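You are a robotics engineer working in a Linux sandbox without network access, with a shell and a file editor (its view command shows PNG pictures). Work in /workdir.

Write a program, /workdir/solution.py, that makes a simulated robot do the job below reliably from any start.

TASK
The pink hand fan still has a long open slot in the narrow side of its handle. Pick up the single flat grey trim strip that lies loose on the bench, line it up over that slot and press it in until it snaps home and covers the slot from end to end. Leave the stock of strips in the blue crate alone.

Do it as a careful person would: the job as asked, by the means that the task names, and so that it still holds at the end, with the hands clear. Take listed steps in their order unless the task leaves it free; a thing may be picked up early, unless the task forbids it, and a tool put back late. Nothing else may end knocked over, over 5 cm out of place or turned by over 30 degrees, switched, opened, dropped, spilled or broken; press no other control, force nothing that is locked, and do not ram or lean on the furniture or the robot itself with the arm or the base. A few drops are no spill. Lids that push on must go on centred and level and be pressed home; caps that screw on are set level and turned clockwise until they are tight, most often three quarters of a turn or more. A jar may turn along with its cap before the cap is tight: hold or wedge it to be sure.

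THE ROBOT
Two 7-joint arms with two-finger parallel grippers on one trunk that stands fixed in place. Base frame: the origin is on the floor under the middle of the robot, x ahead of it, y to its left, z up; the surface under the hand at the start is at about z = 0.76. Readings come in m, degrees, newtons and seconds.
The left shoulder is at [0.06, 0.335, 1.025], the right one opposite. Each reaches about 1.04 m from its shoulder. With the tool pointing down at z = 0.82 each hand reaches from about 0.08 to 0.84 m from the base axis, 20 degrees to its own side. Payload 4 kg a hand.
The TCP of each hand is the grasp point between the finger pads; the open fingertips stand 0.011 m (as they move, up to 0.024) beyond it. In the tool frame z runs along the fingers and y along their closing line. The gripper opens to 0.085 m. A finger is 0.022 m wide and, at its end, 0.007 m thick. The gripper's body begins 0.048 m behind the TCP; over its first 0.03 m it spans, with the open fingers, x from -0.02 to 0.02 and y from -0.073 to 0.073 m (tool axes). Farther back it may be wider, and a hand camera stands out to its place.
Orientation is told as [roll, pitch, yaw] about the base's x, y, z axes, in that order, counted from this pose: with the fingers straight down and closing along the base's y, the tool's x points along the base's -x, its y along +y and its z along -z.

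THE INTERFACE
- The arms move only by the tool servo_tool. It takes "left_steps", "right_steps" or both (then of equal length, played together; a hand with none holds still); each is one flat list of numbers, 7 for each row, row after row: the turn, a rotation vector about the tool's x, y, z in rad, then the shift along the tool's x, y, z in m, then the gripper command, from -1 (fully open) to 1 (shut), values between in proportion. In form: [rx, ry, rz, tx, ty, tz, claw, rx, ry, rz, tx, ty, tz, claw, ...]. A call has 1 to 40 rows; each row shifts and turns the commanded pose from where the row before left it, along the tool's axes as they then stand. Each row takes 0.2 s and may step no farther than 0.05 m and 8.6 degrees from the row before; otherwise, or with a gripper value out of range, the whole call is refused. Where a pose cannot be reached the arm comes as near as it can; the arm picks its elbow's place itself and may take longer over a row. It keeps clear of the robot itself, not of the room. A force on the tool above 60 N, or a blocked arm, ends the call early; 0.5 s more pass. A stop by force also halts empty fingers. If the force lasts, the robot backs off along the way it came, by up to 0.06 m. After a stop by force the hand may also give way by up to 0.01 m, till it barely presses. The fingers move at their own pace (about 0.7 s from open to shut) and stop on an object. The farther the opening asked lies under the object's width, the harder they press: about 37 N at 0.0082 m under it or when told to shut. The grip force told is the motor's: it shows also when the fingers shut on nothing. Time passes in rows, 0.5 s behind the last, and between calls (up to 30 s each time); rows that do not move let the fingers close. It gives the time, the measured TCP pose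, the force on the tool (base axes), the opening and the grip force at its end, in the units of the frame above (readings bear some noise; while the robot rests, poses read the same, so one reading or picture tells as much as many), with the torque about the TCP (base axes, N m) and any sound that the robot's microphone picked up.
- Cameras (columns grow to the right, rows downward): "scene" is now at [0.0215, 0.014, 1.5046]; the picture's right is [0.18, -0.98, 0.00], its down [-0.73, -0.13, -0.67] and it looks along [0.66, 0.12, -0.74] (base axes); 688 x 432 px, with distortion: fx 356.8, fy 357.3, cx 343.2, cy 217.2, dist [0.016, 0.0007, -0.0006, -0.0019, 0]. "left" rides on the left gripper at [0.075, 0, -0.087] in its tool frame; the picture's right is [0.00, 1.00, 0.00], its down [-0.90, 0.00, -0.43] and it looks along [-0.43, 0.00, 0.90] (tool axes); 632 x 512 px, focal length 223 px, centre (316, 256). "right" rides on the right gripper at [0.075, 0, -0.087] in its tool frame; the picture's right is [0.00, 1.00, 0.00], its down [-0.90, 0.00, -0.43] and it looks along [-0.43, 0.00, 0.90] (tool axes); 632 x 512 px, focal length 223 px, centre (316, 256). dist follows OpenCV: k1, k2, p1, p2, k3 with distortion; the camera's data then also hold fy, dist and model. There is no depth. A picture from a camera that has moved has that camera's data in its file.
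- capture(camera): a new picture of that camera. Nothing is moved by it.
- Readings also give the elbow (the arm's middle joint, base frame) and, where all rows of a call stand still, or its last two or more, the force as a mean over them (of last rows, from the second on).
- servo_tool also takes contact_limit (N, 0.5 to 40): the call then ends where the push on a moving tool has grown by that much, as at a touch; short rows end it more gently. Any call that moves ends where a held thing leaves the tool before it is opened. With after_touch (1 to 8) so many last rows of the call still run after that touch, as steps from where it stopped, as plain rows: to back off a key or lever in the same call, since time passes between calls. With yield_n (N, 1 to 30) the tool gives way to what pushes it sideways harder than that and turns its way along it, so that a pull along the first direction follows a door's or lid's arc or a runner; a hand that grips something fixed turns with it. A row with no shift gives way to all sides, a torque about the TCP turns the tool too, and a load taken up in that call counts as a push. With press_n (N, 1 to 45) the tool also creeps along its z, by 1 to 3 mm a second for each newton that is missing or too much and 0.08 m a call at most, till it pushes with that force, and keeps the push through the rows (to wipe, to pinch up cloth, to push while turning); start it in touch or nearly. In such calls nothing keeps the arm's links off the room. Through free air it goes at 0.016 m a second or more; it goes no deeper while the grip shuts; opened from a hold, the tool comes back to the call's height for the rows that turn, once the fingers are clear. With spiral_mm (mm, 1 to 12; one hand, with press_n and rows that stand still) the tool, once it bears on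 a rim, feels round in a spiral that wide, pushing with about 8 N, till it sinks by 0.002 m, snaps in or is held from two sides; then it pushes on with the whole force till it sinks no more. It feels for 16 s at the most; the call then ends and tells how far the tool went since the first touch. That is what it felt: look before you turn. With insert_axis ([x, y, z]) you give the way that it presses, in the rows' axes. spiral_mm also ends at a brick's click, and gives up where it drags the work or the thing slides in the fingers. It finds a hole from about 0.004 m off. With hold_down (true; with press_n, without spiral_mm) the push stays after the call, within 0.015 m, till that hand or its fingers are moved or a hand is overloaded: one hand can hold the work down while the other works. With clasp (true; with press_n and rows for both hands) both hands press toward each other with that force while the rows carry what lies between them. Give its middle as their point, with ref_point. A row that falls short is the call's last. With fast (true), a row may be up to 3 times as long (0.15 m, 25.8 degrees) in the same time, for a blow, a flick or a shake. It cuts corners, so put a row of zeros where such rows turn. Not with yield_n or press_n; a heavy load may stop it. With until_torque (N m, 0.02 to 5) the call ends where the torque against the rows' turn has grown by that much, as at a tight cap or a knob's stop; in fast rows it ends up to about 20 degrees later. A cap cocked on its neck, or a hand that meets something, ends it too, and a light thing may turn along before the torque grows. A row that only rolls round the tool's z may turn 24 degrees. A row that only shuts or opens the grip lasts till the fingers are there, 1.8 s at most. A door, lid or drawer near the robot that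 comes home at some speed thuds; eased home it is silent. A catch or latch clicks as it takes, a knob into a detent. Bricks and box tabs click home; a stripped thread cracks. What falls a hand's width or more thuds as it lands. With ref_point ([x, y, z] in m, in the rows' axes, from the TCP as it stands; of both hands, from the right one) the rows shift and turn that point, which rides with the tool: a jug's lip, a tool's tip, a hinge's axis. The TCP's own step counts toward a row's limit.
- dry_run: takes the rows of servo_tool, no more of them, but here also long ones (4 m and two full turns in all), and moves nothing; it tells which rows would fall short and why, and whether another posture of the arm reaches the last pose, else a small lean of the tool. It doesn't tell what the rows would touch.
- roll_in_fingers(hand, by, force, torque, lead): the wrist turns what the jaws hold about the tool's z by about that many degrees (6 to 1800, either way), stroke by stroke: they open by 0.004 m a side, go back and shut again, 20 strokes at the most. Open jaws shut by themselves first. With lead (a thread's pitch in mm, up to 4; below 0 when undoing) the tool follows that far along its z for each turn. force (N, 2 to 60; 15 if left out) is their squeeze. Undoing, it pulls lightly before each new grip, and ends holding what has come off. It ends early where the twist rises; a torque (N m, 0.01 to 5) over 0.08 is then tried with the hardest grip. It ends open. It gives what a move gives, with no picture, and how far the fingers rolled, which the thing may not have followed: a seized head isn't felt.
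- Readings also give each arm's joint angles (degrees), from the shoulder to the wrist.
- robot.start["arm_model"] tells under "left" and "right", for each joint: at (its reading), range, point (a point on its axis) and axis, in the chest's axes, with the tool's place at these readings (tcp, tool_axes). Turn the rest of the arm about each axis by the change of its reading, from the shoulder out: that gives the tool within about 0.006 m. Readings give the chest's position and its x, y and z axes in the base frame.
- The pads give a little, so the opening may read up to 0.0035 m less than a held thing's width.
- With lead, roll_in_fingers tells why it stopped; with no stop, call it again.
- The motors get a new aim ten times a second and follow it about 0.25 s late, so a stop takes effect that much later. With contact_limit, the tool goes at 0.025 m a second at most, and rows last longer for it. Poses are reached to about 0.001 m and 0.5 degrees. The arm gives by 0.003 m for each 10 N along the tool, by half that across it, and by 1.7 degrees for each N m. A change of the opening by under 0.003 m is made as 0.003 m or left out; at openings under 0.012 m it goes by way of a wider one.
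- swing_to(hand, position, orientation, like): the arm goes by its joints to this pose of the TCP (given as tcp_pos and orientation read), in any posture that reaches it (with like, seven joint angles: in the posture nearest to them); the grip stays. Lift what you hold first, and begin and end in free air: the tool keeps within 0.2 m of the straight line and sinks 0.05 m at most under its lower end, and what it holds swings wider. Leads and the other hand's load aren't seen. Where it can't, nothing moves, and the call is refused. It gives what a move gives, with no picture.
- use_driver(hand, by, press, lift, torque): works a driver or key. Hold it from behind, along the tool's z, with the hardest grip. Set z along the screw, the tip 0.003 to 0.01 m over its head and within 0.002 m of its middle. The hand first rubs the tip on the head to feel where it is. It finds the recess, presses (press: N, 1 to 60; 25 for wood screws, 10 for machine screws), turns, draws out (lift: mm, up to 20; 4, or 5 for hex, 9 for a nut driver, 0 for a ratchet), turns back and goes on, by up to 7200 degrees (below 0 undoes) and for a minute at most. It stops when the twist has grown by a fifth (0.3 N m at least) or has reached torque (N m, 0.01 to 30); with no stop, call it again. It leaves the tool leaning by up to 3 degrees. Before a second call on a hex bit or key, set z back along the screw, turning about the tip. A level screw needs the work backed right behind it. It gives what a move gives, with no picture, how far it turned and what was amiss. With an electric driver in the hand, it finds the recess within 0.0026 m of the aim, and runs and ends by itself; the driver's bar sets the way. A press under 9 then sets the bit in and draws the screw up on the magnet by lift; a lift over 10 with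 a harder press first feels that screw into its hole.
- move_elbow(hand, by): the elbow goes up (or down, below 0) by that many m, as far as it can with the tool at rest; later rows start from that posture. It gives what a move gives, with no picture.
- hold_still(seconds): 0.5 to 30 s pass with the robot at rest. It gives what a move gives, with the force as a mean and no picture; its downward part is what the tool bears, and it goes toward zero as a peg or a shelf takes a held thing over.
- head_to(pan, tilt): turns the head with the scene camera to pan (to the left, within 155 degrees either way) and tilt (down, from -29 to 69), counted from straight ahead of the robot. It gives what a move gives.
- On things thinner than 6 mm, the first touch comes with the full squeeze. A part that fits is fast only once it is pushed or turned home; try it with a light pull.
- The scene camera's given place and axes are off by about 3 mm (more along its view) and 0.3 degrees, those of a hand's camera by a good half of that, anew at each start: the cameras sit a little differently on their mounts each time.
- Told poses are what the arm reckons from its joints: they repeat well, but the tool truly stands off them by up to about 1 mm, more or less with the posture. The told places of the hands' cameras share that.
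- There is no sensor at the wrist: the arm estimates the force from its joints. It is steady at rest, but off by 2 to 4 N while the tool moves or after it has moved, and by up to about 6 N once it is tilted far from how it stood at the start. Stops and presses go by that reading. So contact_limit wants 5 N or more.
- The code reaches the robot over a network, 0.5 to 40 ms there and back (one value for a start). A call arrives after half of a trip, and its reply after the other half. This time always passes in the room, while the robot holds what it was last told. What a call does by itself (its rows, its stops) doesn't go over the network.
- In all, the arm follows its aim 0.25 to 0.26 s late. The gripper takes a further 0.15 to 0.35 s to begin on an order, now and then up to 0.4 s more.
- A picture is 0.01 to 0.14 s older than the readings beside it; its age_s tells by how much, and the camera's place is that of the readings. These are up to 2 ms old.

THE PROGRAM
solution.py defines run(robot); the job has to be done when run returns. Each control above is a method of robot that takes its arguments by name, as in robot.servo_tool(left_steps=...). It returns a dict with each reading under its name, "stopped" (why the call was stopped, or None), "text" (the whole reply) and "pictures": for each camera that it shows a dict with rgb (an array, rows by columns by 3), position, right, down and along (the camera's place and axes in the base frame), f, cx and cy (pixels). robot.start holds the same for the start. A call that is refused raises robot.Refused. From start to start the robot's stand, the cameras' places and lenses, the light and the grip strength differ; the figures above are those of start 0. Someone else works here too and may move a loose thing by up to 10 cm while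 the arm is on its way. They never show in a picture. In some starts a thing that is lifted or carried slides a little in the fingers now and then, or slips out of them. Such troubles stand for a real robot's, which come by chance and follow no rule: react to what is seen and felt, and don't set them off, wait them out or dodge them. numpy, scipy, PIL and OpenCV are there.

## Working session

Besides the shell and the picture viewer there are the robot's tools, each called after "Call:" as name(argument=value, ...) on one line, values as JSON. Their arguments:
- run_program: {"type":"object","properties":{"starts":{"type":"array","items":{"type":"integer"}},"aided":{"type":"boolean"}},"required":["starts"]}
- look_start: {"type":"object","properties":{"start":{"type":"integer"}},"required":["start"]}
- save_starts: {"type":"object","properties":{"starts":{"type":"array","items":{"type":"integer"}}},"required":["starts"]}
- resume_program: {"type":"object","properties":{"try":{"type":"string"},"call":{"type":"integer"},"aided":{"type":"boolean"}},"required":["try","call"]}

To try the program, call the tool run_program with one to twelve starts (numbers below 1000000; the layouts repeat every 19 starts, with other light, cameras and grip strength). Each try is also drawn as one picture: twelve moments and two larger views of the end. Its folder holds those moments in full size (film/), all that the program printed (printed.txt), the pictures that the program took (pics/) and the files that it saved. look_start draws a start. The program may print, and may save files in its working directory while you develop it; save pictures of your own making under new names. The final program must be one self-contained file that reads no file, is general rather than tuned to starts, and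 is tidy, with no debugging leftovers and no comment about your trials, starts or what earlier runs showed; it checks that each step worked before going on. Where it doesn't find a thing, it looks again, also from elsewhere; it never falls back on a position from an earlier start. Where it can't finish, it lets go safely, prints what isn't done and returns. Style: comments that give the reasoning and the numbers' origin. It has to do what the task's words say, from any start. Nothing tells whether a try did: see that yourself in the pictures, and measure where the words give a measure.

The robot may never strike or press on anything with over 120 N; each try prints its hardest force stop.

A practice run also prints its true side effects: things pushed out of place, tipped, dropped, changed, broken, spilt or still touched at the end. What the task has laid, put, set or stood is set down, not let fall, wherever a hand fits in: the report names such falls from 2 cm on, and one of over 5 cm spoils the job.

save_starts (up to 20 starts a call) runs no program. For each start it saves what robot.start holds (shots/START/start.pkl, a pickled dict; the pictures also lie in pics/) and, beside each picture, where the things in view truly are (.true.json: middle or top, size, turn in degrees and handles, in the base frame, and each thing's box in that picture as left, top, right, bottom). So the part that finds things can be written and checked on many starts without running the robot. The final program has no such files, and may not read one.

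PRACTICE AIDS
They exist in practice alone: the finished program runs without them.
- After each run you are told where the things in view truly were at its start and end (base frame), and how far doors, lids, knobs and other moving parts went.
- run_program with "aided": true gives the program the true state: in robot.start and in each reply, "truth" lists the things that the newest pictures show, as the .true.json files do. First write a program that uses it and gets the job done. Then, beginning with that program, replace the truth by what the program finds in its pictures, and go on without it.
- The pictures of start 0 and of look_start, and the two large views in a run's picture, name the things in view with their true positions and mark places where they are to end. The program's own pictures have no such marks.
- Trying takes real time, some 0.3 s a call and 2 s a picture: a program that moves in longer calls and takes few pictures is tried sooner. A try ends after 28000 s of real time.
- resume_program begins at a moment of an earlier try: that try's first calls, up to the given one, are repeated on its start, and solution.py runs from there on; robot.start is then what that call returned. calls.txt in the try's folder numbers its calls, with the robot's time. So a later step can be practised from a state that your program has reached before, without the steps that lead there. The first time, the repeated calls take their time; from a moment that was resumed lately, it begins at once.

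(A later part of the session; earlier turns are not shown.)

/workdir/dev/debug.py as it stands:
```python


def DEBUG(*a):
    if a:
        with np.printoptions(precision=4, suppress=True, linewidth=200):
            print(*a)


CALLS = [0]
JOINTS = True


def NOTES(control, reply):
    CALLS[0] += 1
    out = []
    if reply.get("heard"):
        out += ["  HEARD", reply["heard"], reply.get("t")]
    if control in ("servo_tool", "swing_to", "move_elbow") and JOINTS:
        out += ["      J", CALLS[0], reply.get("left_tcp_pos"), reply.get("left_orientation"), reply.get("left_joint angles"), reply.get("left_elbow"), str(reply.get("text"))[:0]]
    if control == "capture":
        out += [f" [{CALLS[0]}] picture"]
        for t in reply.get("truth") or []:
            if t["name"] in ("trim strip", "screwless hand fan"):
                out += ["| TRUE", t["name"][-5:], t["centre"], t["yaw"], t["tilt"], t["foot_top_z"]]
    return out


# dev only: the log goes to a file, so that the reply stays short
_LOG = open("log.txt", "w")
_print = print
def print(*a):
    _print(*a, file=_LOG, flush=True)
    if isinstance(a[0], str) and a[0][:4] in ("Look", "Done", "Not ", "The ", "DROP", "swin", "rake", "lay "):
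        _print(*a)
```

```bash
cd /workdir && wc -l dev/p*.py && cat dev/build.py && cat dev/p1_vision.py
```

```text
  240 dev/p1_draft1.py
  393 dev/p1_vision.py
  211 dev/p2_arm.py
  104 dev/p2_draft1.py
  164 dev/p3_draft1.py
  451 dev/p3_job.py
 1563 total
"""build.py [final] [extra files]: writes solution.py"""
import sys
parts = [open(f'/workdir/dev/{n}.py').read() for n in ('p1_vision', 'p2_arm', 'p3_job')]
if sys.argv[1:] == ['final']:
    text = ''.join(l for l in ''.join(parts).splitlines(True) if not l.lstrip().startswith('DEBUG('))
else:
    text = parts[0] + open('/workdir/dev/debug.py').read() + parts[1] + parts[2] + ''.join(open(f).read() for f in sys.argv[1:])
compile(text, 'solution.py', 'exec')
open('/workdir/solution.py', 'w').write(text)
print(len(text.splitlines()), 'lines')
"""Snap the loose trim strip into the slot in the handle of the hand fan.

The head camera finds strip and fan roughly. The hand camera then measures both from straight
above, so that its mounting error is the same for both and cancels. The strip is pinched by its
long edges, lined up over the slot, let go just above it and pressed until the snap is heard.
Every round of the job begins with a fresh look at the strip, so a strip that was moved or has
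slipped out of the fingers is taken up from wherever and however it lies.

Lengths are in metres and angles in degrees. A pose is a 4 x 4 matrix in the base frame.
"""
import cv2
import numpy as np
from scipy.ndimage import gaussian_filter1d
from scipy.optimize import least_squares
from scipy.spatial.transform import Rotation

MM = 1e-3
BENCH_Z = 0.76                          # as stated; a fingertip measures it before it matters
BENCH_ZONE = (0.25, 1.10, -0.55, 0.55)  # x and y limits of the bench within the arms' reach

# Sizes of the two parts, measured in close pictures and by touch.
# Strip frame: the middle of its upper face, x toward the cut-out for the charging port.
STRIP_LENGTH, STRIP_WIDTH, STRIP_THICKNESS = 85 * MM, 14.3 * MM, 2 * MM
CUTOUT_X = 32.2 * MM
RING_X, RING_RADIUS = 22.4 * MM, 1.7 * MM  # a mark that only the outer face has
# Slot frame: the middle of the slot at the level of its rim, x toward the fan's head. The port
# lies at that end, so the strip is home where the two frames coincide.
SLOT_LENGTH, SLOT_WIDTH, SLOT_DEPTH = 71.2 * MM, 9.1 * MM, 2 * MM  # the dark opening in the recess
HANDLE_WIDTH, BUTT_X, BUTT_RADIUS = 23.9 * MM, -45.7 * MM, 10.5 * MM
NOSE_X, NOSE_RADIUS = 68.9 * MM, 10.7 * MM
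HEAD_X, HEAD_WIDTH, HEAD_TOP = (71 * MM, 127 * MM), 58 * MM, 10 * MM
RIM_HEIGHT = 42.4 * MM  # of the slot's middle over the bench
FAN_SLOPE = 3.2         # the fan rests on its butt and on its thicker head


# ---------------------------------------------------------------------------------------- poses

def pose(position=(0, 0, 0), heading=0.0, slope=0.0, roll=0.0):
    """A frame whose x axis points along heading and rises by slope."""
    matrix = np.eye(4)
    matrix[:3, :3] = Rotation.from_euler("ZYX", [heading, -slope, roll], degrees=True).as_matrix()
    matrix[:3, 3] = position
    return matrix


def angles(matrix):
    """Heading, slope and roll of a pose."""
    return Rotation.from_matrix(matrix[:3, :3]).as_euler("ZYX", degrees=True) * [1, -1, 1]


def place(matrix, points):
    return np.asarray(points) @ matrix[:3, :3].T + matrix[:3, 3]


def relative(frame, matrix):
    return np.linalg.inv(frame) @ matrix


def raised(matrix, by):
    return pose((0, 0, by)) @ matrix


def at_height(matrix, z):
    return raised(matrix, z - matrix[2, 3])


def wrap(angle):
    return (angle + 180) % 360 - 180


def agree(first, second, along, across, turn):
    """Whether two poses are the same seen from above, within these limits."""
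    miss = relative(pose(first[:3, 3], angles(first)[0]), second)
    return abs(miss[0, 3]) < along and abs(miss[1, 3]) < across and abs(angles(miss)[0]) < turn


# --------------------------------------------------------------------------------------- vision

class View:
    """A picture with its camera, split into the layers in which the parts stand out."""

    def __init__(self, picture, shows_gripper=False):
        self.picture = picture
        self.position = np.asarray(picture["position"], float)
        self.axes = np.array([picture[name] for name in ("right", "down", "along")], float)
        rgb = picture["rgb"].astype(np.float32)
        if shows_gripper:
            # Its body, a slightly bluish black at the picture's foot, tells the colour cast.
            rows, columns = rgb.shape[:2]
            cast = rgb[-rows // 8:, columns * 4 // 9:columns * 5 // 9].mean((0, 1))
            rgb = np.minimum(rgb * np.float32([0.98, 1, 1.03]) * cast[1] / cast, 255)
        red, green, blue = np.moveaxis(rgb, 2, 0)
        other = np.maximum(red, green)
        self.layers = {
            "grey": (red + green + blue) / 3,
            "red": red,
            "blue": blue,
            "pale": np.minimum(red, blue),  # the pink fan, but not the red, green or blue things
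            "bluish": blue - other,         # the strip, but not the white, pink or green things
            # The same with the camera's gamma undone, so that an edge shows where it truly is.
            "tint": 255 * ((blue / 255) ** 2.2 - (other / 255) ** 2.2),
        }

    def project(self, points):
        x, y, z = np.moveaxis((points - self.position) @ self.axes.T, -1, 0)
        x, y = x / np.maximum(z, 0.01), y / np.maximum(z, 0.01)
        lens = self.picture
        if lens.get("dist") is not None:
            k1, k2, p1, p2, k3 = lens["dist"]
            r2 = x * x + y * y
            gain = 1 + r2 * (k1 + r2 * (k2 + r2 * k3))
            x, y = (x * gain + 2 * p1 * x * y + p2 * (r2 + 2 * x * x),
                    y * gain + 2 * p2 * x * y + p1 * (r2 + 2 * y * y))
        return np.stack([lens["cx"] + lens["f"] * x,
                         lens["cy"] + lens.get("fy", lens["f"]) * y], -1)

    def sample(self, layer, pixels):
        """The layer at a 2-D array of pixel positions; 0 outside the picture."""
        pixels = np.clip(pixels, -1e4, 1e4).astype(np.float32)
        return cv2.remap(self.layers[layer], pixels[..., 0], pixels[..., 1], cv2.INTER_CUBIC)

    def at(self, layer, points):
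        return self.sample(layer, self.project(points))


def around(matrix, reach):
    x, y = matrix[:2, 3]
    return x - reach, x + reach, y - reach, y + reach


def level_grid(zone, height, cell):
    xs, ys = np.arange(zone[0], zone[1], cell), np.arange(zone[2], zone[3], cell)
    return np.stack(np.broadcast_arrays(xs[None, :], ys[:, None], height), -1)


def stadium(x, y, length, width):
    """Distance outside a round-ended bar that lies along x."""
    return np.hypot(np.maximum(np.abs(x) - (length - width) / 2, 0), y) - width / 2


# A template gives a thing's brightness from above, and the area in which that is compared.

def strip_template(x, y):
    outside = stadium(x, y, STRIP_LENGTH, STRIP_WIDTH)
    return outside < 0, outside < 9 * MM


def upright_strip_template(x, y):
    """Compared well past its ends, so that the longer edges of other things score less."""
    outside = stadium(x, y, STRIP_LENGTH - STRIP_WIDTH / 2, 1.3 * STRIP_THICKNESS)
    return outside < 0, stadium(x, y, STRIP_LENGTH + 50 * MM, 20 * MM) < 0


def slot_template(x, y):
    outside = stadium(x, y, SLOT_LENGTH, SLOT_WIDTH)
    return outside > 0, outside < 6 * MM


def fan_template(x, y):
    handle = stadium(x - (NOSE_X + BUTT_X) / 2, y, NOSE_X - BUTT_X, HANDLE_WIDTH)
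    head = np.maximum(np.maximum(HEAD_X[0] - x, x - HEAD_X[1]), np.abs(y) - HEAD_WIDTH / 2)
    outside = np.minimum(handle, head)
    return (outside < 0) - 0.5 * (stadium(x, y, SLOT_LENGTH, SLOT_WIDTH) < 0), outside < 14 * MM


def match(view, layers, template, radius, grid, headings):
    """The best four (score, pose) of a template on a level grid, by normalised correlation.

    That score, at most 1, hardly depends on the light or a colour cast. layers gives each layer
    with the contrast under which it is taken for mere grain; radius bounds the template.
    """
    cell = grid[0, 1, 0] - grid[0, 0, 0]
    plans = [(view.at(layer, grid), grain) for layer, grain in layers.items()]
    size = 2 * int(radius / cell) + 1
    u, v = np.meshgrid(*2 * [(np.arange(3 * size) - (3 * size - 1) / 2) * cell / 3])
    best, best_heading = np.full(grid.shape[:2], -1.0, np.float32), np.zeros(grid.shape[:2])
    for heading in headings:
        c, s = np.cos(np.radians(heading)), np.sin(np.radians(heading))
        shade, weight = (cv2.resize(np.float32(part), (size, size), interpolation=cv2.INTER_AREA)
                         for part in template(c * u + s * v, c * v - s * u))
        weight /= weight.sum()
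        shade -= (weight * shade).sum()
        shade /= np.sqrt((weight * shade ** 2).sum())
        score = 0
        for plan, grain in plans:
            variance = cv2.filter2D(plan ** 2, -1, weight) - cv2.filter2D(plan, -1, weight) ** 2
            score += cv2.filter2D(plan, -1, weight * shade) / np.sqrt(np.abs(variance) + grain ** 2)
        best_heading[score > best] = heading
        best = np.maximum(best, score)
    peaks = np.argwhere(best == cv2.dilate(best, np.ones((int(0.05 / cell) | 1,) * 2)))
    peaks = sorted(map(tuple, peaks), key=lambda peak: -best[peak])[:4]
    return [(best[peak] / len(plans), pose(grid[peak], best_heading[peak])) for peak in peaks]


def strip_candidates(view, zone, cell):
    grid = level_grid(zone, BENCH_Z + STRIP_THICKNESS, cell)
    return match(view, {"blue": 12, "bluish": 5}, strip_template, 53 * MM, grid, range(0, 180, 4))


def fan_candidates(view, zone, cell):
    grid = level_grid(zone, BENCH_Z + RIM_HEIGHT, cell)
    return match(view, {"pale": 20}, fan_template, 145 * MM, grid, range(0, 360, 5))


def outline(x0, x1, width, radius, z=0.0):
    """Rows of point and anticlockwise tangent round a rectangle with rounded corners."""
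    rows = [(x, side * width / 2, z, -side, 0, 0)
            for x in np.arange(x0 + radius, x1 - radius, 1.5 * MM) for side in (1, -1)]
    for turn in np.radians(np.arange(5, 360, 10)):
        c, s = np.cos(turn), np.sin(turn)
        rows.append(((x1 - radius if c > 0 else x0 + radius) + radius * c,
                     np.sign(s) * (width / 2 - radius) + radius * s, z, -s, c, 0))
    return np.array(rows)


def handle_outline():
    body = outline(BUTT_X, 2 * NOSE_X, HANDLE_WIDTH, BUTT_RADIUS)
    nose = outline(0, NOSE_X, 2 * NOSE_RADIUS, NOSE_RADIUS)
    taper = NOSE_X - NOSE_RADIUS  # the handle narrows just before its nose; that part is left out
    return np.vstack([body[body[:, 0] < taper - 6 * MM], nose[nose[:, 0] > taper + MM]])


STRIP_EDGE = outline(-STRIP_LENGTH / 2, STRIP_LENGTH / 2, STRIP_WIDTH, STRIP_WIDTH / 2)
SLOT_EDGE = outline(-SLOT_LENGTH / 2, SLOT_LENGTH / 2, SLOT_WIDTH, SLOT_WIDTH / 2, -SLOT_DEPTH)
HANDLE_EDGE = handle_outline()
# What the fingers neither hide nor shade while they hold the strip's middle.
STRIP_ENDS = STRIP_EDGE[np.abs(STRIP_EDGE[:, 0]) > 20 * MM]
HANDLE_ENDS = HANDLE_EDGE[(HANDLE_EDGE[:, 0] > 28 * MM) | (HANDLE_EDGE[:, 0] < -38 * MM)]
# Kinds of edge: a layer, and the least change in it per pixel, outward, that is more than grain.
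ON_BENCH = ("grey", -6)  # strip and fan are brighter than the bench
DARK_HOLE = ("red", 6)   # the slot is darker than the pink handle
ON_FAN = ("bluish", -2)  # tells the strip from the shadow of the recess beside it
IN_HAND = ("tint", -2)   # stays true where the ground behind the strip is now bright, now dark


def find_edges(view, frame, edge, kind, search):
    """Across each outline point, the steepest edge of this kind within search pixels."""
    layer, step = kind
    pixels = view.project(place(frame, edge[:, :3]))
    tangent = view.project(place(frame, edge[:, :3] + 0.1 * MM * edge[:, 3:])) - pixels
    tangent /= np.linalg.norm(tangent, axis=1, keepdims=True)
    outward = tangent[:, ::-1] * [-1, 1]
    offsets = np.arange(-search - 2, search + 2.01, 0.25)  # 2 px spare each side for smoothing
    line = pixels[:, None] + outward[:, None] * offsets[:, None]
    profile = np.mean([view.sample(layer, line + k * tangent[:, None]) for k in (-0.7, 0, 0.7)], 0)
    rise = 4 * np.sign(step) * gaussian_filter1d(profile, 2.0, axis=1, order=1)
    top = np.argmax(rise[:, 8:-8], 1) + 8
    before, peak, after = (rise[np.arange(len(top)), top + k] for k in (-1, 0, 1))
    vertex = np.clip((before - after) / np.minimum(before - 2 * peak + after, -1e-6), -2, 2) / 8
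    return pixels + outward * (offsets[top] + vertex)[:, None], outward, peak > abs(step)


def fit(view, guess, edge, kind, doubt):
    """Move a pose till its outline lies on the picture's edges.

    doubt is how far the guess may be off in its x, y, z (mm), heading, slope and roll. Gives the
    pose and the share of the outline that has an edge within 0.6 px.
    """
    doubt = np.r_[doubt, 0.4]  # the seventh unknown: bright things bloom by some tenths of a pixel
    values = np.zeros(7)

    def frame(values):
        return guess @ pose(values[:3] * MM, *values[3:6])

    def misses(values):
        return ((view.project(place(frame(values), edge[:, :3])) - found) * outward).sum(1) + values[6]

    def cost(values):
        # A Cauchy loss, so that edges of other things do not pull; it tightens with the search.
        soft = 0.2 * search
        miss = misses(values)[clear]
        return np.r_[np.sign(miss) * np.sqrt(np.log1p((miss / soft) ** 2)) * soft / 0.3, values / doubt]

    for search in (9, 5, 3, 1.5) if doubt[:3].max() > 5 else (5, 3, 1.5):
        found, outward, clear = find_edges(view, frame(values), edge, kind, search)
        values = least_squares(cost, values, x_scale=np.minimum(doubt, 1), max_nfev=30).x
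    share = np.mean(clear & (np.abs(misses(values)) < 0.6))
    DEBUG("    fit", len(edge), kind[0], round(share, 2), values.round(2))
    return frame(values), share


def fit_handle(view, slot, edge=HANDLE_EDGE):
    """The slot's pose from the handle's outline, for when the strip hides the slot itself."""
    slot, share = fit(view, slot, edge, ON_BENCH, (6, 6, 0.7, 3, 0.1, 0.1))
    return slot if share > 0.65 else None  # a strip lying across it hides up to a quarter


def turned_to_cutout(view, strip):
    """The strip's pose with x toward its cut-out; None if it has none, and so is no strip."""
    along, across = np.array([-4, 0, 4])[:, None] * MM, np.linspace(-2.5, 2.5, 5) * MM
    dips = []
    for end in (1, -1):
        patch = np.stack(np.broadcast_arrays(end * (CUTOUT_X + along), across, 0), -1)
        before, middle, after = view.at("blue", place(strip, patch)).mean(1)
        dips.append((before + after) / 2 - middle)
    DEBUG("    cutout", np.round(dips))
    if abs(dips[0] - dips[1]) < 20:  # the cut-out is darker by 50 levels or more
        return None
    return strip @ pose(heading=0 if dips[0] > dips[1] else 180)


def shows_ring(view, strip):
    """Whether the outer face is up. Needs a view from 0.15 m or nearer."""
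    turns = np.radians(np.arange(0, 360, 15))
    circle = np.stack([np.cos(turns), np.sin(turns), 0 * turns], -1)
    circles = (RING_RADIUS + np.array([-1.1, 0, 1.1]) * MM)[:, None, None] * circle
    contrasts = []
    for centre in level_grid(around(pose((RING_X, 0, 0)), 0.6 * MM), 0, 0.3 * MM).reshape(-1, 3):
        inside, on, outside = view.at("grey", place(strip, centre + circles)).mean(1)
        contrasts.append(((inside + outside) / 2 - on) / max(on, 50))
    DEBUG("    ring", round(max(contrasts), 3))
    return max(contrasts) > 0.03  # even blurred, the ring is 4 % darker; grain makes up to 2 %


def see_flat_strip(view, near):
    """The strip lying flat on the bench within 0.2 m of a place, or None."""
    for score, guess in strip_candidates(view, around(near, 0.2), 1.5 * MM)[:3]:
        DEBUG("  flat?", round(score, 2), guess[:3, 3], angles(guess)[0])
        if score > 0.4:
            strip, share = fit(view, guess, STRIP_EDGE, ON_BENCH, (5, 5, 5, 4, 0.3, 0.3))
            strip = turned_to_cutout(view, strip)
            if share > 0.75 and strip is not None and abs(strip[2, 3] - guess[2, 3]) < 12 * MM:
                return strip
    return None


def match_on_fan(view, slot, template, height, least_score):
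    """The pose, at a height over the rim, of a strip whose middle is over the handle; or None."""
    grid = level_grid(around(slot, 0.1), slot[2, 3] + height, MM)
    headings = angles(slot)[0] + np.arange(-90, 90, 3)
    for score, guess in match(view, {"bluish": 5}, template, 68 * MM, grid, headings):
        x, y = relative(slot, guess)[:2, 3]
        if abs(x) < 50 * MM and abs(y) < HANDLE_WIDTH / 2:
            DEBUG("  on fan?", template.__name__[:7], round(score, 2), guess[:3, 3], angles(guess)[0])
            if score > least_score:
                return slot @ pose((x, y, height), angles(relative(slot, guess))[0])
    return None


def see_strip_on_fan(view, slot):
    """The strip lying on the handle or in its recess, or None."""
    # It scores 0.8 or more; the face of an upright strip, seen aslant, scores about 0.6.
    guess = match_on_fan(view, slot, strip_template, STRIP_THICKNESS, 0.68)
    if guess is None:
        return None
    strip, share = fit(view, guess, STRIP_EDGE, ON_FAN, (3, 3, 0.7, 3, 0.3, 0.3))
    return turned_to_cutout(view, strip) if share > 0.55 else None


def see_upright_on_fan(view, slot):
    """The strip standing on its edge across the slot, or None."""
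    # It scores about 0.6 from above; the edges of a flat strip or of the handle up to 0.4.
    return match_on_fan(view, slot, upright_strip_template, 9 * MM, 0.49)


def see_unsettled_strip(views, near):
    """Place and direction of a strip that stands on its edge or leans on something, or None."""
    score, strip = max(
        (match(view, {"blue": 12, "bluish": 3}, template, 68 * MM,
               level_grid(around(near, 0.14), BENCH_Z + height, MM), range(0, 180, 2))[0]
         for view in views
         for template, height in ((upright_strip_template, STRIP_WIDTH),
                                  (strip_template, RIM_HEIGHT / 2))),
        key=lambda candidate: candidate[0], default=(0, None))
    DEBUG("  unsettled?", round(score, 2), strip is not None and (strip[:3, 3], angles(strip)[0]))
    return strip if score > 0.58 else None


def see_slot(view, near, may_be_covered=False):
    """The slot's pose if the fan is within 0.25 m of a place, or None."""
    for score, fan in fan_candidates(view, around(near, 0.25), 2 * MM)[:2]:
        DEBUG("  fan?", round(score, 2), fan[:3, 3], angles(fan)[0])
        if score > 0.5:
            grid = level_grid(around(fan, 60 * MM), fan[2, 3] - SLOT_DEPTH, MM)
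            headings = angles(fan)[0] + np.linspace(-5, 5, 9)
            guess = match(view, {"grey": 10}, slot_template, 43 * MM, grid, headings)[0][1]
            slot, share = fit(view, guess @ pose((0, 0, SLOT_DEPTH), slope=FAN_SLOPE),
                              SLOT_EDGE, DARK_HOLE, (5, 5, 5, 4, 0.2, 0.2))
            if share > 0.85 and abs(slot[2, 3] - fan[2, 3]) < 10 * MM:
                return slot
            if may_be_covered:
                return fit_handle(view, at_height(fan, near[2, 3]) @ pose(slope=FAN_SLOPE))
    return None


def bare_places(view):
    """Points of the bench with nothing to be seen within 0.11 m: room for strip and gripper."""
    cell = 4 * MM
    grid = level_grid(BENCH_ZONE, BENCH_Z + STRIP_THICKNESS, cell)
    grey = view.at("grey", grid)
    plain = (np.abs(grey - cv2.blur(grey, (9, 9))) < 18) & (grey > 0)  # the mats are mottled by 10
    room = cell * cv2.distanceTransform(np.pad(np.uint8(plain), 1), cv2.DIST_L2, 5)[1:-1, 1:-1]
    return grid[::5, ::5][room[::5, ::5] > 0.11]
```

```bash
cd /workdir && cat dev/p2_arm.py
```

```text
# ------------------------------------------------------------------------------------------ arm

# Hand frame: the back corner of the nearly shut fingertips, half a finger's width behind the TCP
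# and 24 mm beyond it; z runs up the fingers and x toward the camera. With a slope the hand leans
# back. That corner is then its lowest part, fit to pinch a thin thing off the bench, and at a
# slope of 30 to 40 the camera stands straight over it.
HAND_IN_TOOL = pose((-11 * MM, 0, 24 * MM), roll=180)
TOOL_IN_HAND = np.linalg.inv(HAND_IN_TOOL)
FULL_OPENING = 85 * MM
CARRY_HEIGHT = 65 * MM  # over the bench; the fan's head is 52 mm high
ARRIVED = (6 * MM, 6 * MM, 6 * MM, 4)  # along, across, up, turned: far more than friction leaves
# The gripper from its tips upward: z, its back and front x, and how far it stands out beside the
# opening. From the stated sizes, and from the hand camera's picture for the fingers' linkage.
GRIPPER_SHAPE = MM * np.array([(0, -2, 24, 7), (10, -2, 24, 12), (38, -2, 24, 13),
                               (42, -2, 24, 30), (60, -2, 24, 45), (72, -30, 52, 55),
                               (110, -30, 52, 62)])


class Setback(Exception):
    """A step did not work out; the job goes on with a fresh look."""


class Unfinished(Exception):
    """The job cannot be done."""


def clears_fan(slot, hand, opening):
    """Whether the gripper keeps clear of the fan, which stands on its narrow side and may topple."""
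    z, back, front, beside = np.linspace(GRIPPER_SHAPE[:-1], GRIPPER_SHAPE[1:], 6).reshape(-1, 4).T
    x = np.linspace(back, front, 7)[:, None]
    y = np.linspace(-1, 1, 13)[:, None] * (opening / 2 + beside)
    points = np.stack(np.broadcast_arrays(x, y, z), -1).reshape(-1, 3)
    x, y, z = place(relative(slot, hand), points).T
    margin = 6 * MM  # covers the errors of camera and arm, and the button on the handle's side
    return not any(((x > start - margin) & (x < HEAD_X[1] + margin)
                    & (np.abs(y) < width / 2 + margin) & (z < top + margin)).any()
                   for start, width, top in ((BUTT_X, HANDLE_WIDTH, 0),
                                             (HEAD_X[0], HEAD_WIDTH, HEAD_TOP)))


class Arm:
    """One arm, moved by poses of its hand frame."""

    def __init__(self, job, side):
        self.job, self.side = job, side
        self.sign = 1 if side == "left" else -1
        self.opening = FULL_OPENING
        self.at_rest = None  # its readings when first parked
        self.unreached = []  # poses that it fell short of
        model = job.readings["arm_model"][side]
        shoulder, elbow, wrist = (np.array(model["point"][joint]) for joint in (1, 3, 5))
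        self.shoulder = shoulder + job.readings["chest position"]
        self.span = np.linalg.norm(elbow - shoulder) + np.linalg.norm(wrist - elbow)
        self.hand_length = np.linalg.norm(np.array(model["tcp"]) - wrist)

    def reading(self, name):
        return np.array(self.job.readings[f"{self.side}_{name}"], float)

    def hand(self):
        roll, pitch, heading = self.reading("orientation")
        tool = pose(self.reading("tcp_pos"), heading, -pitch, roll) @ pose(slope=180)
        return tool @ HAND_IN_TOOL

    def holds(self, width, give=2.5 * MM):
        return self.opening < width and -give < self.reading("grip_width") - width < 2.5 * MM

    def bearing(self, point):
        x, y = point[:2] - self.shoulder[:2]
        return np.degrees(np.arctan2(y, x))

    def wrist(self, hand):
        return place(hand @ TOOL_IN_HAND, (0, 0, -self.hand_length))

    def reaches(self, hand):
        """With the elbow bent by less than its 145, and the wrist (117 at most) not turned back."""
        wrist = self.wrist(hand)
        return (0.37 * self.span < np.linalg.norm(wrist - self.shoulder) < self.span - 0.02
                and abs(wrap(angles(hand)[0] - self.bearing(wrist))) < 125
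                and sum(agree(missed, hand, 0.03, 0.03, 15) for missed in self.unreached) < 2)

    def is_at(self, target, along, across, up, turn):
        return (agree(target, self.hand(), along, across, turn)
                and abs(self.hand()[2, 3] - target[2, 3]) < up)

    def rows(self, waypoints, step):
        """Rows through the waypoints, none longer than step nor turning by over 8 degrees.

        The fingertips' height changes evenly, so they never dip. Seen from above it is the wrist
        that goes straight, which keeps the whole way within reach if its ends are.
        """
        def coordinates(hand):
            # Headings are counted round the way to the bench's middle, so as never to turn back.
            heading, lean, roll = angles(hand)
            heading = wrap(heading + 25 * self.sign) - 25 * self.sign
            return np.r_[self.wrist(hand)[:2], hand[2, 3], heading, lean, roll]

        def hand_at(x, y, z, *attitude):
            offset = self.wrist(pose((0, 0, 0), *attitude))
            return pose((x - offset[0], y - offset[1], z), *attitude)

        def longest_step(path):
            tcps = [(hand @ TOOL_IN_HAND)[:3, 3] for hand in path]
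            return np.linalg.norm(np.diff(tcps, axis=0), axis=1).max()

        rows, here = [], self.hand()
        for target in waypoints:
            ends = coordinates(here), coordinates(target)
            fine = [hand_at(*along) for along in np.linspace(*ends, 11)]
            count = int(max(10 * longest_step(fine) / step, np.abs(ends[1] - ends[0])[3:].sum() / 8))
            for along in np.linspace(*ends, count + 2)[1:]:
                there = hand_at(*along)
                change = relative(here @ TOOL_IN_HAND, there @ TOOL_IN_HAND)
                rows.append([*Rotation.from_matrix(change[:3, :3]).as_rotvec(), *change[:3, 3],
                             1 - 2 * self.opening / FULL_OPENING])
                here = there
        return rows

    def move(self, *waypoints, step=0.04, **limits):
        """Move the hand; gives the reason if it was stopped on the way."""
        rows = self.rows(waypoints, step)
        for first in range(0, len(rows), 40):
            steps = [float(value) for row in rows[first:first + 40] for value in row]
            reply = self.job.call("servo_tool", **{f"{self.side}_steps": steps}, **limits)
            if reply["stopped"]:
                DEBUG("  stopped:", reply["stopped"][:100], self.hand()[:3, 3])
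                return reply["stopped"]
        return None

    def go(self, *waypoints, step=0.04):
        """A move through free air, which has to arrive."""
        stopped = self.move(*waypoints, step=step)
        if stopped:
            raise Setback(stopped)
        if not self.is_at(waypoints[-1], *ARRIVED):
            self.unreached.append(waypoints[-1])
            raise Setback(f"the {self.side} arm fell short")

    def rise(self, z):
        if self.hand()[2, 3] < z - 3 * MM:
            self.go(at_height(self.hand(), z), step=0.02)

    def fingers(self, opening):
        self.opening = opening
        self.move(self.hand())

    def park(self):
        """Beside the bench's middle, out of the other arm's way and the head camera's view."""
        self.move(at_height(self.hand(), max(self.hand()[2, 3], BENCH_Z + 0.14)),
                  pose((0.40, 0.42 * self.sign, 1.03), -100 * self.sign))
        if self.at_rest is None:
            self.at_rest = [self.reading(name) for name in ("tcp_pos", "orientation", "joint angles")]

    def unwind(self):
        """Park in the first posture: moves with a straight wrist wind the joints toward their ends."""
        self.park()
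        position, orientation, joints = self.at_rest
        DEBUG("  unwind", self.reading("joint angles"), joints)
        if np.abs(self.reading("joint angles") - joints).max() > 30:
            self.job.call("swing_to", hand=self.side, position=position.tolist(),
                          orientation=orientation.tolist(), like=joints.tolist())
            DEBUG("  unwound", self.reading("joint angles"), self.job.readings["t"], self.job.readings["stopped"])

    def hover(self, target):
        """Bring the empty hand over a pose.

        A wrist that has flipped on the way would soon reach a joint's end, so then it comes anew.
        """
        self.rise(self.job.bench + CARRY_HEIGHT)
        self.opening = FULL_OPENING
        self.move(raised(target, CARRY_HEIGHT))
        if self.reading("joint angles")[5] < 0:
            DEBUG("flipped", self.reading("joint angles"))
            self.unwind()
        if not self.is_at(raised(target, CARRY_HEIGHT), *ARRIVED):
            self.go(raised(target, CARRY_HEIGHT))

    def look(self):
        reply = self.job.call("capture", camera=self.side)
        return View(reply["pictures"][self.side], shows_gripper=True)

    def touch_down(self, depth):
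        """Lower the hand till it bears on something; gives its height there.

        The force estimate is noisy enough to stop a free move, so a touch counts only once a
        further try gets no deeper.
        """
        floor = self.hand()[2, 3] - depth
        for _ in range(5):
            before = self.hand()[2, 3]
            if not self.move(at_height(self.hand(), floor), step=MM, contact_limit=5):
                break
            if before - self.hand()[2, 3] < 0.6 * MM:
                return self.hand()[2, 3]
        raise Setback("the fingers felt nothing where they should have touched")

    def land(self, target, *limits):
        """Come down on a pose within the limits of is_at, more exactly than one move does.

        Friction leaves the hand up to 1 mm short, and small corrections do not move it at all.
        But the shortfall repeats, so the hand comes in again the same way with a better aim.
        """
        for gain in (1, 0.7, 0.5, 0.5, 0.5, 0.5):
            miss = relative(self.hand(), target)
            aim = self.hand() @ pose(gain * miss[:3, 3], *(gain * angles(miss)))
            run_up = place(pose(heading=angles(aim)[0]), (-2 * MM, 2.5 * MM, 4 * MM))
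            self.go(pose(run_up) @ aim, aim)
            DEBUG("  landed", (relative(pose(target[:3, 3], angles(target)[0]), self.hand())[:3, 3] * 1e3).round(2), round(angles(self.hand())[0] - angles(target)[0], 2))
            if self.is_at(target, *limits):
                return
```

```bash
cd /workdir && cat dev/p3_job.py
```

```text
# ------------------------------------------------------------------------------------------ job

ROUNDS = 24                           # a strip that has slipped out may take three to get back
LEANS = (32, 38, 26, 44, 20, 50, 14)  # best first: camera over the strip; more lean, more reach
PEER_HEIGHT = 100 * MM                # the camera then takes in 0.3 m to each side
STRADDLE_OPENING = 23 * MM            # 4 mm spare on each side of the strip
TIP_CLEARANCE = 0.5 * MM              # the fingertips close this far over what the strip lies on
RELEASE_GAP = 2.5 * MM                # any nearer, a strip that tilts in the grip drags the fan
FAN_SWING = 21                        # shifts the handle's middle by 4 cm: both within the limits
FAN_PIVOT = 120 * MM                  # turned about here, the head's drag does not work its hinge
UNMOVED = (10 * MM, 10 * MM, 6)       # along, across, turned: twice what two views differ by
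COVERING = (2.5 * MM, 2 * MM, 2)      # along, across, turned: the strip still hides the opening
IN_LINE = (45 * MM, 2 * MM, 2)        # the same but for a shift along the slot
LANDED = (0.6 * MM, 0.4 * MM, 0.6 * MM, 0.3)  # along, across, up, turned: about the arm's best
MOST_PUSH = 35                        # newtons; push fits need 30 at the most

# A hold is the hand's pose in the strip's frame. For seating, the strip is pinched at its middle.
# To be moved or turned over it is pinched near an end, with the hand leaning far back from it.
MIDDLE_HOLDS = [pose((0, 0, -STRIP_THICKNESS), turn, lean) for lean in LEANS for turn in (0, 180)]
END_HOLDS = [pose(heading=turn) @ pose((-34 * MM, 0, -STRIP_THICKNESS), slope=50)
             for turn in (0, 180)]


def centred(hold):
    return pose((-hold[0, 3], 0, 0)) @ hold


class Job:
    def __init__(self, robot):
        self.robot, self.readings = robot, dict(robot.start)
        self.arm, self.idle_arm = Arm(self, "left"), Arm(self, "right")
        self.bench = BENCH_Z           # as the fingertips last felt it
        self.bare = np.zeros((0, 3))   # where the strip could be laid down
        self.slot = self.strip = None  # their poses as last seen
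        self.lie = None                # how the strip lay then
        self.grip = None               # the strip's pose in the hand frame while it is held
        self.missed = []               # hand poses at which a pinch has failed
        self.swung = 0                 # how far the fan has been turned aside
        self.resisted = False          # whether the strip, as it lies, has been pressed in vain
        self.snapped = False

    def call(self, control, **arguments):
        reply = getattr(self.robot, control)(**arguments)
        DEBUG(*NOTES(control, reply))
        self.readings.update(reply)
        self.snapped |= "snap" in str(reply.get("heard"))
        return reply

    def choose(self, ways):
        """The first way, a list of hand poses, that an arm reaches; that arm takes over."""
        for arm in (self.arm, self.idle_arm):
            for way in ways:
                if all(arm.reaches(hand) for hand in way):
                    if arm is not self.arm:
                        self.arm.park()
                        self.arm, self.idle_arm = arm, self.arm
                    return way
        return None

    # Finding things

    def survey(self, pan):
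        """A picture of the whole bench from the head, with the arms out of the way."""
        self.arm.park()
        self.idle_arm.park()
        self.call("head_to", pan=pan, tilt=45)
        return View(self.call("capture", camera="scene")["pictures"]["scene"])

    def places_to_look(self, likely, candidates):
        """The likely places; then wherever the head, turned anew, sees something like the thing."""
        yield from likely
        for pan in (0, 20, -20):
            for score, guess in candidates(self.survey(pan), BENCH_ZONE, 3 * MM)[:3]:
                if score > 0.55:
                    yield guess

    def peer_at(self, near):
        """Views of a place from above and from both sides, as the fingers hide some of each."""
        for sideways in (0, 0.07, -0.07):
            self.arm.rise(self.bench + PEER_HEIGHT)
            way = self.choose([
                [pose((*near[:2, 3], self.bench + PEER_HEIGHT), arm.bearing(near[:3, 3]))
                 @ pose((-0.06, sideways, 0), slope=lean)]
                for arm in (self.arm, self.idle_arm) for lean in (32, 44, 56, 12)])
            if way:
                self.arm.opening = FULL_OPENING
                self.arm.move(*way)  # a view from short of the pose serves as well
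                yield self.arm.look()

    def find_fan(self):
        for near in self.places_to_look([self.slot], fan_candidates):
            for view in self.peer_at(near):
                slot = see_slot(view, near, may_be_covered=True)
                if slot is not None:
                    return slot
        raise Unfinished("the fan is nowhere to be seen")

    def see_strip(self, view, near, lie):
        if lie == "flat":
            return see_flat_strip(view, near)
        return (see_strip_on_fan if lie == "on the fan" else see_upright_on_fan)(view, self.slot)

    def find_strip(self):
        for near in self.places_to_look([self.strip, self.slot], strip_candidates):
            views = []
            for view in self.peer_at(near):
                views.append(view)
                for lie in ("flat", "on the fan", "upright on the fan"):
                    strip = self.see_strip(view, near, lie)
                    if strip is not None:
                        return lie, strip
            strip = see_unsettled_strip(views, near)
            if strip is not None:
                return "unsettled", strip
        raise Unfinished("the strip is nowhere to be seen")

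    # Picking up and laying down

    def misses(self, hand):
        return sum(agree(missed, hand, 10 * MM, 10 * MM, 10) for missed in self.missed)

    def choose_hold(self, holds, goals=()):
        """The first hold that can be taken where the strip lies and brought to the goal frames."""
        way = self.choose([
            [raised(frame @ hold, lift)
             for frame in (self.strip, *goals) for lift in (0, CARRY_HEIGHT)]
            for hold in holds
            if self.misses(self.strip @ hold) < 3
            and (self.lie != "flat" or clears_fan(self.slot, self.strip @ hold, STRADDLE_OPENING))])
        DEBUG("hold", self.arm.side, way and angles(relative(self.strip, way[0])))
        return None if way is None else relative(self.strip, way[0])

    def check_strip(self, hold):
        view = self.arm.look()
        strip = self.see_strip(view, self.strip, self.lie)
        if strip is None or not agree(self.strip, strip, *UNMOVED):
            self.missed.append(self.strip @ hold)  # it may be this view that is at fault
            raise Setback("the strip is no longer where it lay")
        self.strip = strip
        return view

    def approach(self, hold):
        """Bring the fingers just over the strip; gives whether its outer face is up.

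        The camera checks on the way, as someone may have moved strip or fan in the meantime.
        """
        over = hold if self.lie == "flat" else centred(hold)  # where the gripper hides neither end
        self.arm.hover(self.strip @ over)
        slot = see_slot(self.check_strip(hold), self.slot)
        if slot is not None and not agree(self.slot, slot, *UNMOVED):
            raise Setback("the fan has been moved")
        self.arm.fingers(STRADDLE_OPENING)  # first, since open fingers might brush the fan
        self.arm.go(raised(self.strip @ over, 14 * MM), step=0.02)
        return shows_ring(self.check_strip(hold), self.strip)

    def over_rim(self, hand, gap):
        """A hand pose found by sight, set so high that a strip in it is gap above the rim.

        The height comes from the touch on the bench, since the camera's is off by millimetres.
        """
        rim = at_height(self.slot, self.bench + RIM_HEIGHT)
        return rim @ at_height(relative(self.slot, hand), gap + TIP_CLEARANCE)

    def pinch(self, hold):
        arm, bench, hand = self.arm, self.bench, self.strip @ hold
        if self.lie == "on the fan":
            # Feeling for the rim would roll the handle by its round shoulders, and fingers that
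            # close too low drag the fan. So they begin high and go lower after each miss.
            gap = (0.6 - 0.3 * self.misses(hand)) * MM
            arm.land(self.over_rim(hand, gap), 1.5 * MM, MM, 0.25 * MM, 1)
        else:
            arm.go(raised(hand, 12 * MM))
            bench = arm.touch_down(25 * MM)
            arm.go(raised(arm.hand(), TIP_CLEARANCE))
        self.resisted = False
        arm.fingers(9 * MM)  # too wide to catch hold of a cable, or of the strip turned on edge
        DEBUG("  pinched", arm.reading("grip_width"), arm.reading("grasp_force"), "bench", bench)
        # Caught only by its bevel, as may happen on the fan, it reads narrow and would spring out.
        if not arm.holds(STRIP_WIDTH, 0.5 * MM if self.lie == "on the fan" else 2.5 * MM):
            self.missed.append(hand)
            arm.fingers(STRADDLE_OPENING)
            raise Setback("the fingers missed the strip")
        self.bench, self.grip = bench, np.linalg.inv(hold)
        arm.fingers(0)
        arm.go(raised(arm.hand(), 10 * MM), step=4 * MM)

    def lay_down(self, turn_over=False):
        """Lay the held strip on a bare place, crosswise, where it can be taken from either end.

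        To turn it over, the hand tilts it up on its far end and past the vertical.
        """
        arm, hold = self.arm, np.linalg.inv(self.grip)
        from_far_end = pose((-STRIP_LENGTH / 2 - abs(hold[0, 3]), 0, -STRIP_THICKNESS),
                            slope=angles(hold)[1])
        for point in sorted(self.bare, key=lambda point: np.linalg.norm(point - arm.hand()[:3, 3])):
            foot = pose((*point[:2], self.bench + 10 * MM), arm.bearing(point) - 90 * arm.sign)
            way = [foot @ pose(slope=-tilt) @ from_far_end
                   for tilt in (np.linspace(0, 105, 15) if turn_over else [0])]
            either_end = [raised(foot @ other, CARRY_HEIGHT) for other in MIDDLE_HOLDS[:2]]
            if (np.linalg.norm((foot - self.slot)[:2, 3]) > 0.2 and point[1] * arm.sign > 0.08
                    and all(arm.reaches(hand) for hand in way + either_end)):
                break
        else:
            raise Unfinished("there is no room to lay the strip down")
        DEBUG("lay down", turn_over, foot[:3, 3])
        arm.rise(self.bench + CARRY_HEIGHT)
        arm.go(at_height(way[0], self.bench + CARRY_HEIGHT), *way, step=0.02)
        if turn_over:
            arm.go(raised(arm.hand(), -7 * MM))
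        else:
            arm.touch_down(20 * MM)
        arm.fingers(40 * MM)
        self.strip, self.grip = foot, None

    def let_go(self):
        """Empty the hand, wherever a step has left off."""
        if self.grip is not None:
            self.strip = self.arm.hand() @ self.grip  # if it has slipped, it lies near here
            if self.arm.opening == 0 and self.arm.reading("grip_width") > STRIP_THICKNESS / 2:
                try:
                    self.lay_down()
                except Setback:
                    self.arm.unwind()
                    raise
            self.grip = None

    # Freeing a strip that cannot be pinched as it lies

    def lift_off(self, hold):
        """Take a strip that stands on the fan by its faces, and put it on the bench."""
        self.arm.go(self.over_rim(self.strip @ hold, 2 * MM), step=5 * MM)
        self.arm.fingers(0)
        DEBUG("  faces", self.arm.reading("grip_width"), self.arm.reading("grasp_force"))
        self.grip = np.linalg.inv(hold)
        self.lay_down()

    def choose_stroke(self):
        """A sweep across the strip, away from the fan if there is room to begin between them."""
        strip = pose((*self.strip[:2, 3], self.bench), angles(self.strip)[0])
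        toward_fan = np.sign(relative(strip, self.slot)[1, 3])
        strokes = [[strip @ pose((along * MM, side * across * MM, 0), turn, lean)
                    for across in (22, 0, -22)]
                   for side in (toward_fan, -toward_fan) for along in (0, -30, 30)
                   for lean in LEANS for turn in (0, 180)]
        return self.choose([stroke for stroke in strokes
                            if all(clears_fan(self.slot, hand, 0) for hand in stroke)])

    def rake(self, stroke):
        """Sweep the shut fingertips over the bench: that lays the strip flat and shifts it."""
        DEBUG("rake", relative(self.strip, stroke[0])[:3, 3], angles(stroke[0]))
        arm = self.arm
        arm.hover(stroke[0])
        arm.fingers(0)
        arm.go(raised(stroke[0], 20 * MM), step=0.02)
        height = arm.touch_down(30 * MM) + TIP_CLEARANCE
        arm.move(at_height(arm.hand(), height), at_height(stroke[-1], height), step=5 * MM,
                 contact_limit=8)

    def swing_fan_aside(self):
        """Take the fan by its butt and swing the handle away from the strip, about the head."""
        turn = FAN_SWING * np.sign(relative(self.slot, self.strip)[1, 3])
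        # The fingers stay higher than a strip on its edge, and well behind the fan's button.
        level = pose((*self.slot[:2, 3], self.bench + 20 * MM), angles(self.slot)[0])
        way = self.choose([[level @ pose((FAN_PIVOT, 0, 0), part)
                            @ pose((-28 * MM - FAN_PIVOT, 0, 0), slope=lean)
                            for part in np.linspace(0, turn, 5)] for lean in LEANS])
        if way is None or abs(self.swung + turn) > FAN_SWING:
            raise Unfinished("no hand can get at the strip without upsetting the fan")
        DEBUG("swing", turn)
        arm = self.arm
        arm.hover(way[0])
        arm.fingers(HANDLE_WIDTH + 18 * MM)
        if arm.move(way[0], step=5 * MM, contact_limit=8):
            raise Setback("the fingers met something above the fan's butt")
        arm.fingers(HANDLE_WIDTH - 4 * MM)
        if arm.holds(HANDLE_WIDTH):
            arm.move(*way, step=5 * MM)
            self.swung += turn
        arm.fingers(HANDLE_WIDTH + 18 * MM)

    # Seating

    def measure_grip(self, view, kind, doubt):
        """Where the strip sits in the fingers; it may have slid there since the last look."""
        strip, share = fit(view, self.arm.hand() @ self.grip, STRIP_ENDS, kind, doubt)
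        if share < 0.6 or not self.arm.holds(STRIP_WIDTH):
            raise Setback("the strip does not sit right in the fingers")
        self.grip = relative(self.arm.hand(), strip)
        DEBUG("  grip", np.linalg.inv(self.grip)[:3, 3] * 1e3, angles(np.linalg.inv(self.grip)))

    def seat(self):
        """Line the held strip up over the slot and let it drop in."""
        arm = self.arm

        def lined_up():
            return self.slot @ np.linalg.inv(self.grip)

        # A halt behind the fan, where the strip shows against the bench and the slot is in view.
        behind = pose(place(pose(heading=angles(self.slot)[0]), (-0.11, 0, 0)))
        arm.rise(self.bench + CARRY_HEIGHT)
        arm.go(behind @ at_height(lined_up(), self.bench + CARRY_HEIGHT), step=0.02)
        view = arm.look()
        self.measure_grip(view, ON_BENCH, (8, 3, 3, 1, 1.5, 0.2))
        slot = see_slot(view, self.slot)
        if slot is None or not agree(self.slot, slot, *UNMOVED):
            raise Setback("the fan is no longer where it lay")

        hover = self.over_rim(lined_up(), 8 * MM)
        arm.go(behind @ hover, hover, step=0.02)
        for _ in range(6):
            view = arm.look()
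            slot = fit_handle(view, self.slot, HANDLE_ENDS)
            if slot is None:
                raise Setback("the fan is not under the strip")
            self.slot = slot
            self.measure_grip(view, IN_HAND, (6, 2, 0.5, 1, 0.1, 0.1))
            target = self.over_rim(lined_up(), RELEASE_GAP)
            DEBUG("  off", (relative(pose(target[:3, 3], angles(target)[0]), arm.hand())[:3, 3] * 1e3).round(2), round(angles(arm.hand())[0] - angles(target)[0], 2))
            # Half of what the bevel of the recess still guides in.
            if arm.is_at(target, 0.9 * MM, 0.7 * MM, MM, 0.5):
                break
            arm.land(target, *LANDED)
        else:
            raise Setback("the strip could not be lined up")
        self.release()

    def shift_home(self, hold):
        """Carry a strip that was in line with the slot the rest of the way along it."""
        self.arm.land(self.over_rim(self.slot @ hold, RELEASE_GAP), *LANDED)
        self.release()
        self.arm.go(self.over_rim(self.slot @ centred(hold), 14 * MM))

    def release(self):
        self.arm.fingers(20 * MM)
        self.strip, self.grip = self.slot, None
        self.arm.go(raised(self.arm.hand(), 12 * MM), step=4 * MM)

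    def covers_slot(self):
        """Whether the strip lies over the slot from end to end, seen from just above it."""
        self.arm.fingers(60 * MM)
        view = self.arm.look()
        slot = fit_handle(view, self.slot)
        strip = None if slot is None else see_strip_on_fan(view, slot)
        DEBUG("  covers", strip is not None and ((relative(slot, strip)[:3, 3] * 1e3).round(2), angles(relative(slot, strip)).round(2)))
        return strip is not None and agree(slot, strip, *COVERING)

    def press(self):
        """Push on the strip's middle with shut fingertips, ever harder, till it snaps."""
        arm = self.arm
        if not self.covers_slot():
            raise Setback("the strip lies askew on the slot")
        arm.fingers(0)
        unloaded = arm.reading("wrist_force")
        arm.touch_down(20 * MM)
        pushed = np.zeros(3)
        for _ in range(14):
            force = arm.reading("wrist_force") - unloaded
            DEBUG("  press", force, arm.hand()[:3, 3], round((arm.hand()[2, 3] - self.bench) * 1e3, 1))
            if self.snapped or force[2] > MOST_PUSH:
                break
            # The arm gives, so 4 mm add about 4 N. It gives aslant, too; yielding to the sideways
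            # force keeps that from tipping the fan.
            shift = np.r_[0.2 * force[:2], -4] * MM
            pushed += shift
            if arm.move(pose(shift) @ arm.hand(), step=MM):
                break
        relaxed = pose(-pushed) @ arm.hand()
        arm.move(relaxed, raised(relaxed, 15 * MM), step=4 * MM)
        if not self.snapped:
            self.resisted = True
            raise Setback("the strip did not snap in")

    # The whole

    def advance(self):
        """One round: see how things lie, and take the strip as far as it can be taken from there."""
        self.slot = self.find_fan()
        self.lie, self.strip = self.find_strip()
        DEBUG("found", self.lie, self.strip[:3, 3], angles(self.strip), "slot", self.slot[:3, 3], angles(self.slot))
        if self.lie == "upright on the fan":
            hold = self.choose_hold(MIDDLE_HOLDS)
            if hold is not None:
                self.approach(hold)
                self.lift_off(hold)
                return
        elif self.lie != "unsettled":
            # A strip in line with the slot has sunk in at one end, and only the other stands proud.
            covering = agree(self.slot, self.strip, *COVERING)
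            half_sunk = agree(self.slot, self.strip, *IN_LINE) and not covering
            along = 31 * MM * np.sign(relative(self.slot, self.strip)[0, 3]) if half_sunk else 0
            hold = self.choose_hold([pose((along, 0, 0)) @ hold for hold in MIDDLE_HOLDS], [self.slot])
            if hold is not None and self.approach(hold):
                if half_sunk:
                    self.pinch(hold)
                    self.shift_home(hold)
                elif self.resisted or not covering:
                    self.pinch(hold)
                    self.seat()
                self.press()
                return
            hold = self.choose_hold(END_HOLDS)
            if hold is not None:
                face_up = self.approach(hold)
                self.pinch(hold)
                self.lay_down(turn_over=not face_up)
                return
        if "on the fan" in self.lie:
            raise Unfinished("no hand gets hold of the strip, which lies loose on the fan")
        stroke = self.choose_stroke()
        if stroke is None:
            self.swing_fan_aside()
        else:
            self.rake(stroke)

    def work(self):
        view = self.survey(pan=0)
        self.slot = fan_candidates(view, BENCH_ZONE, 3 * MM)[0][1]
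        self.strip = strip_candidates(view, BENCH_ZONE, 3 * MM)[0][1]
        self.bare = bare_places(view)
        for done in range(ROUNDS):
            try:
                if done:
                    self.let_go()
                    self.arm.unwind()
                self.advance()
            except Setback as setback:
                print("Looking again:", setback)
            if self.snapped:
                return
        raise Unfinished(f"it did not snap in within {ROUNDS} rounds")


def run(robot):
    job = Job(robot)
    try:
        job.work()
        if job.covers_slot():
            print("Done: the strip has snapped home and covers the slot.")
        else:
            print("The strip has snapped in, but it is not seen to cover the slot.")
    except (Unfinished, Setback, robot.Refused) as reason:
        print("Not done: the strip is not pressed into the slot, because", reason)
    try:
        job.let_go()
    except (Unfinished, Setback, robot.Refused):
        job.arm.move(at_height(job.arm.hand(), job.bench), step=5 * MM, contact_limit=5)
        job.arm.opening = STRADDLE_OPENING
        job.arm.move(job.arm.hand())
    job.arm.park()
```

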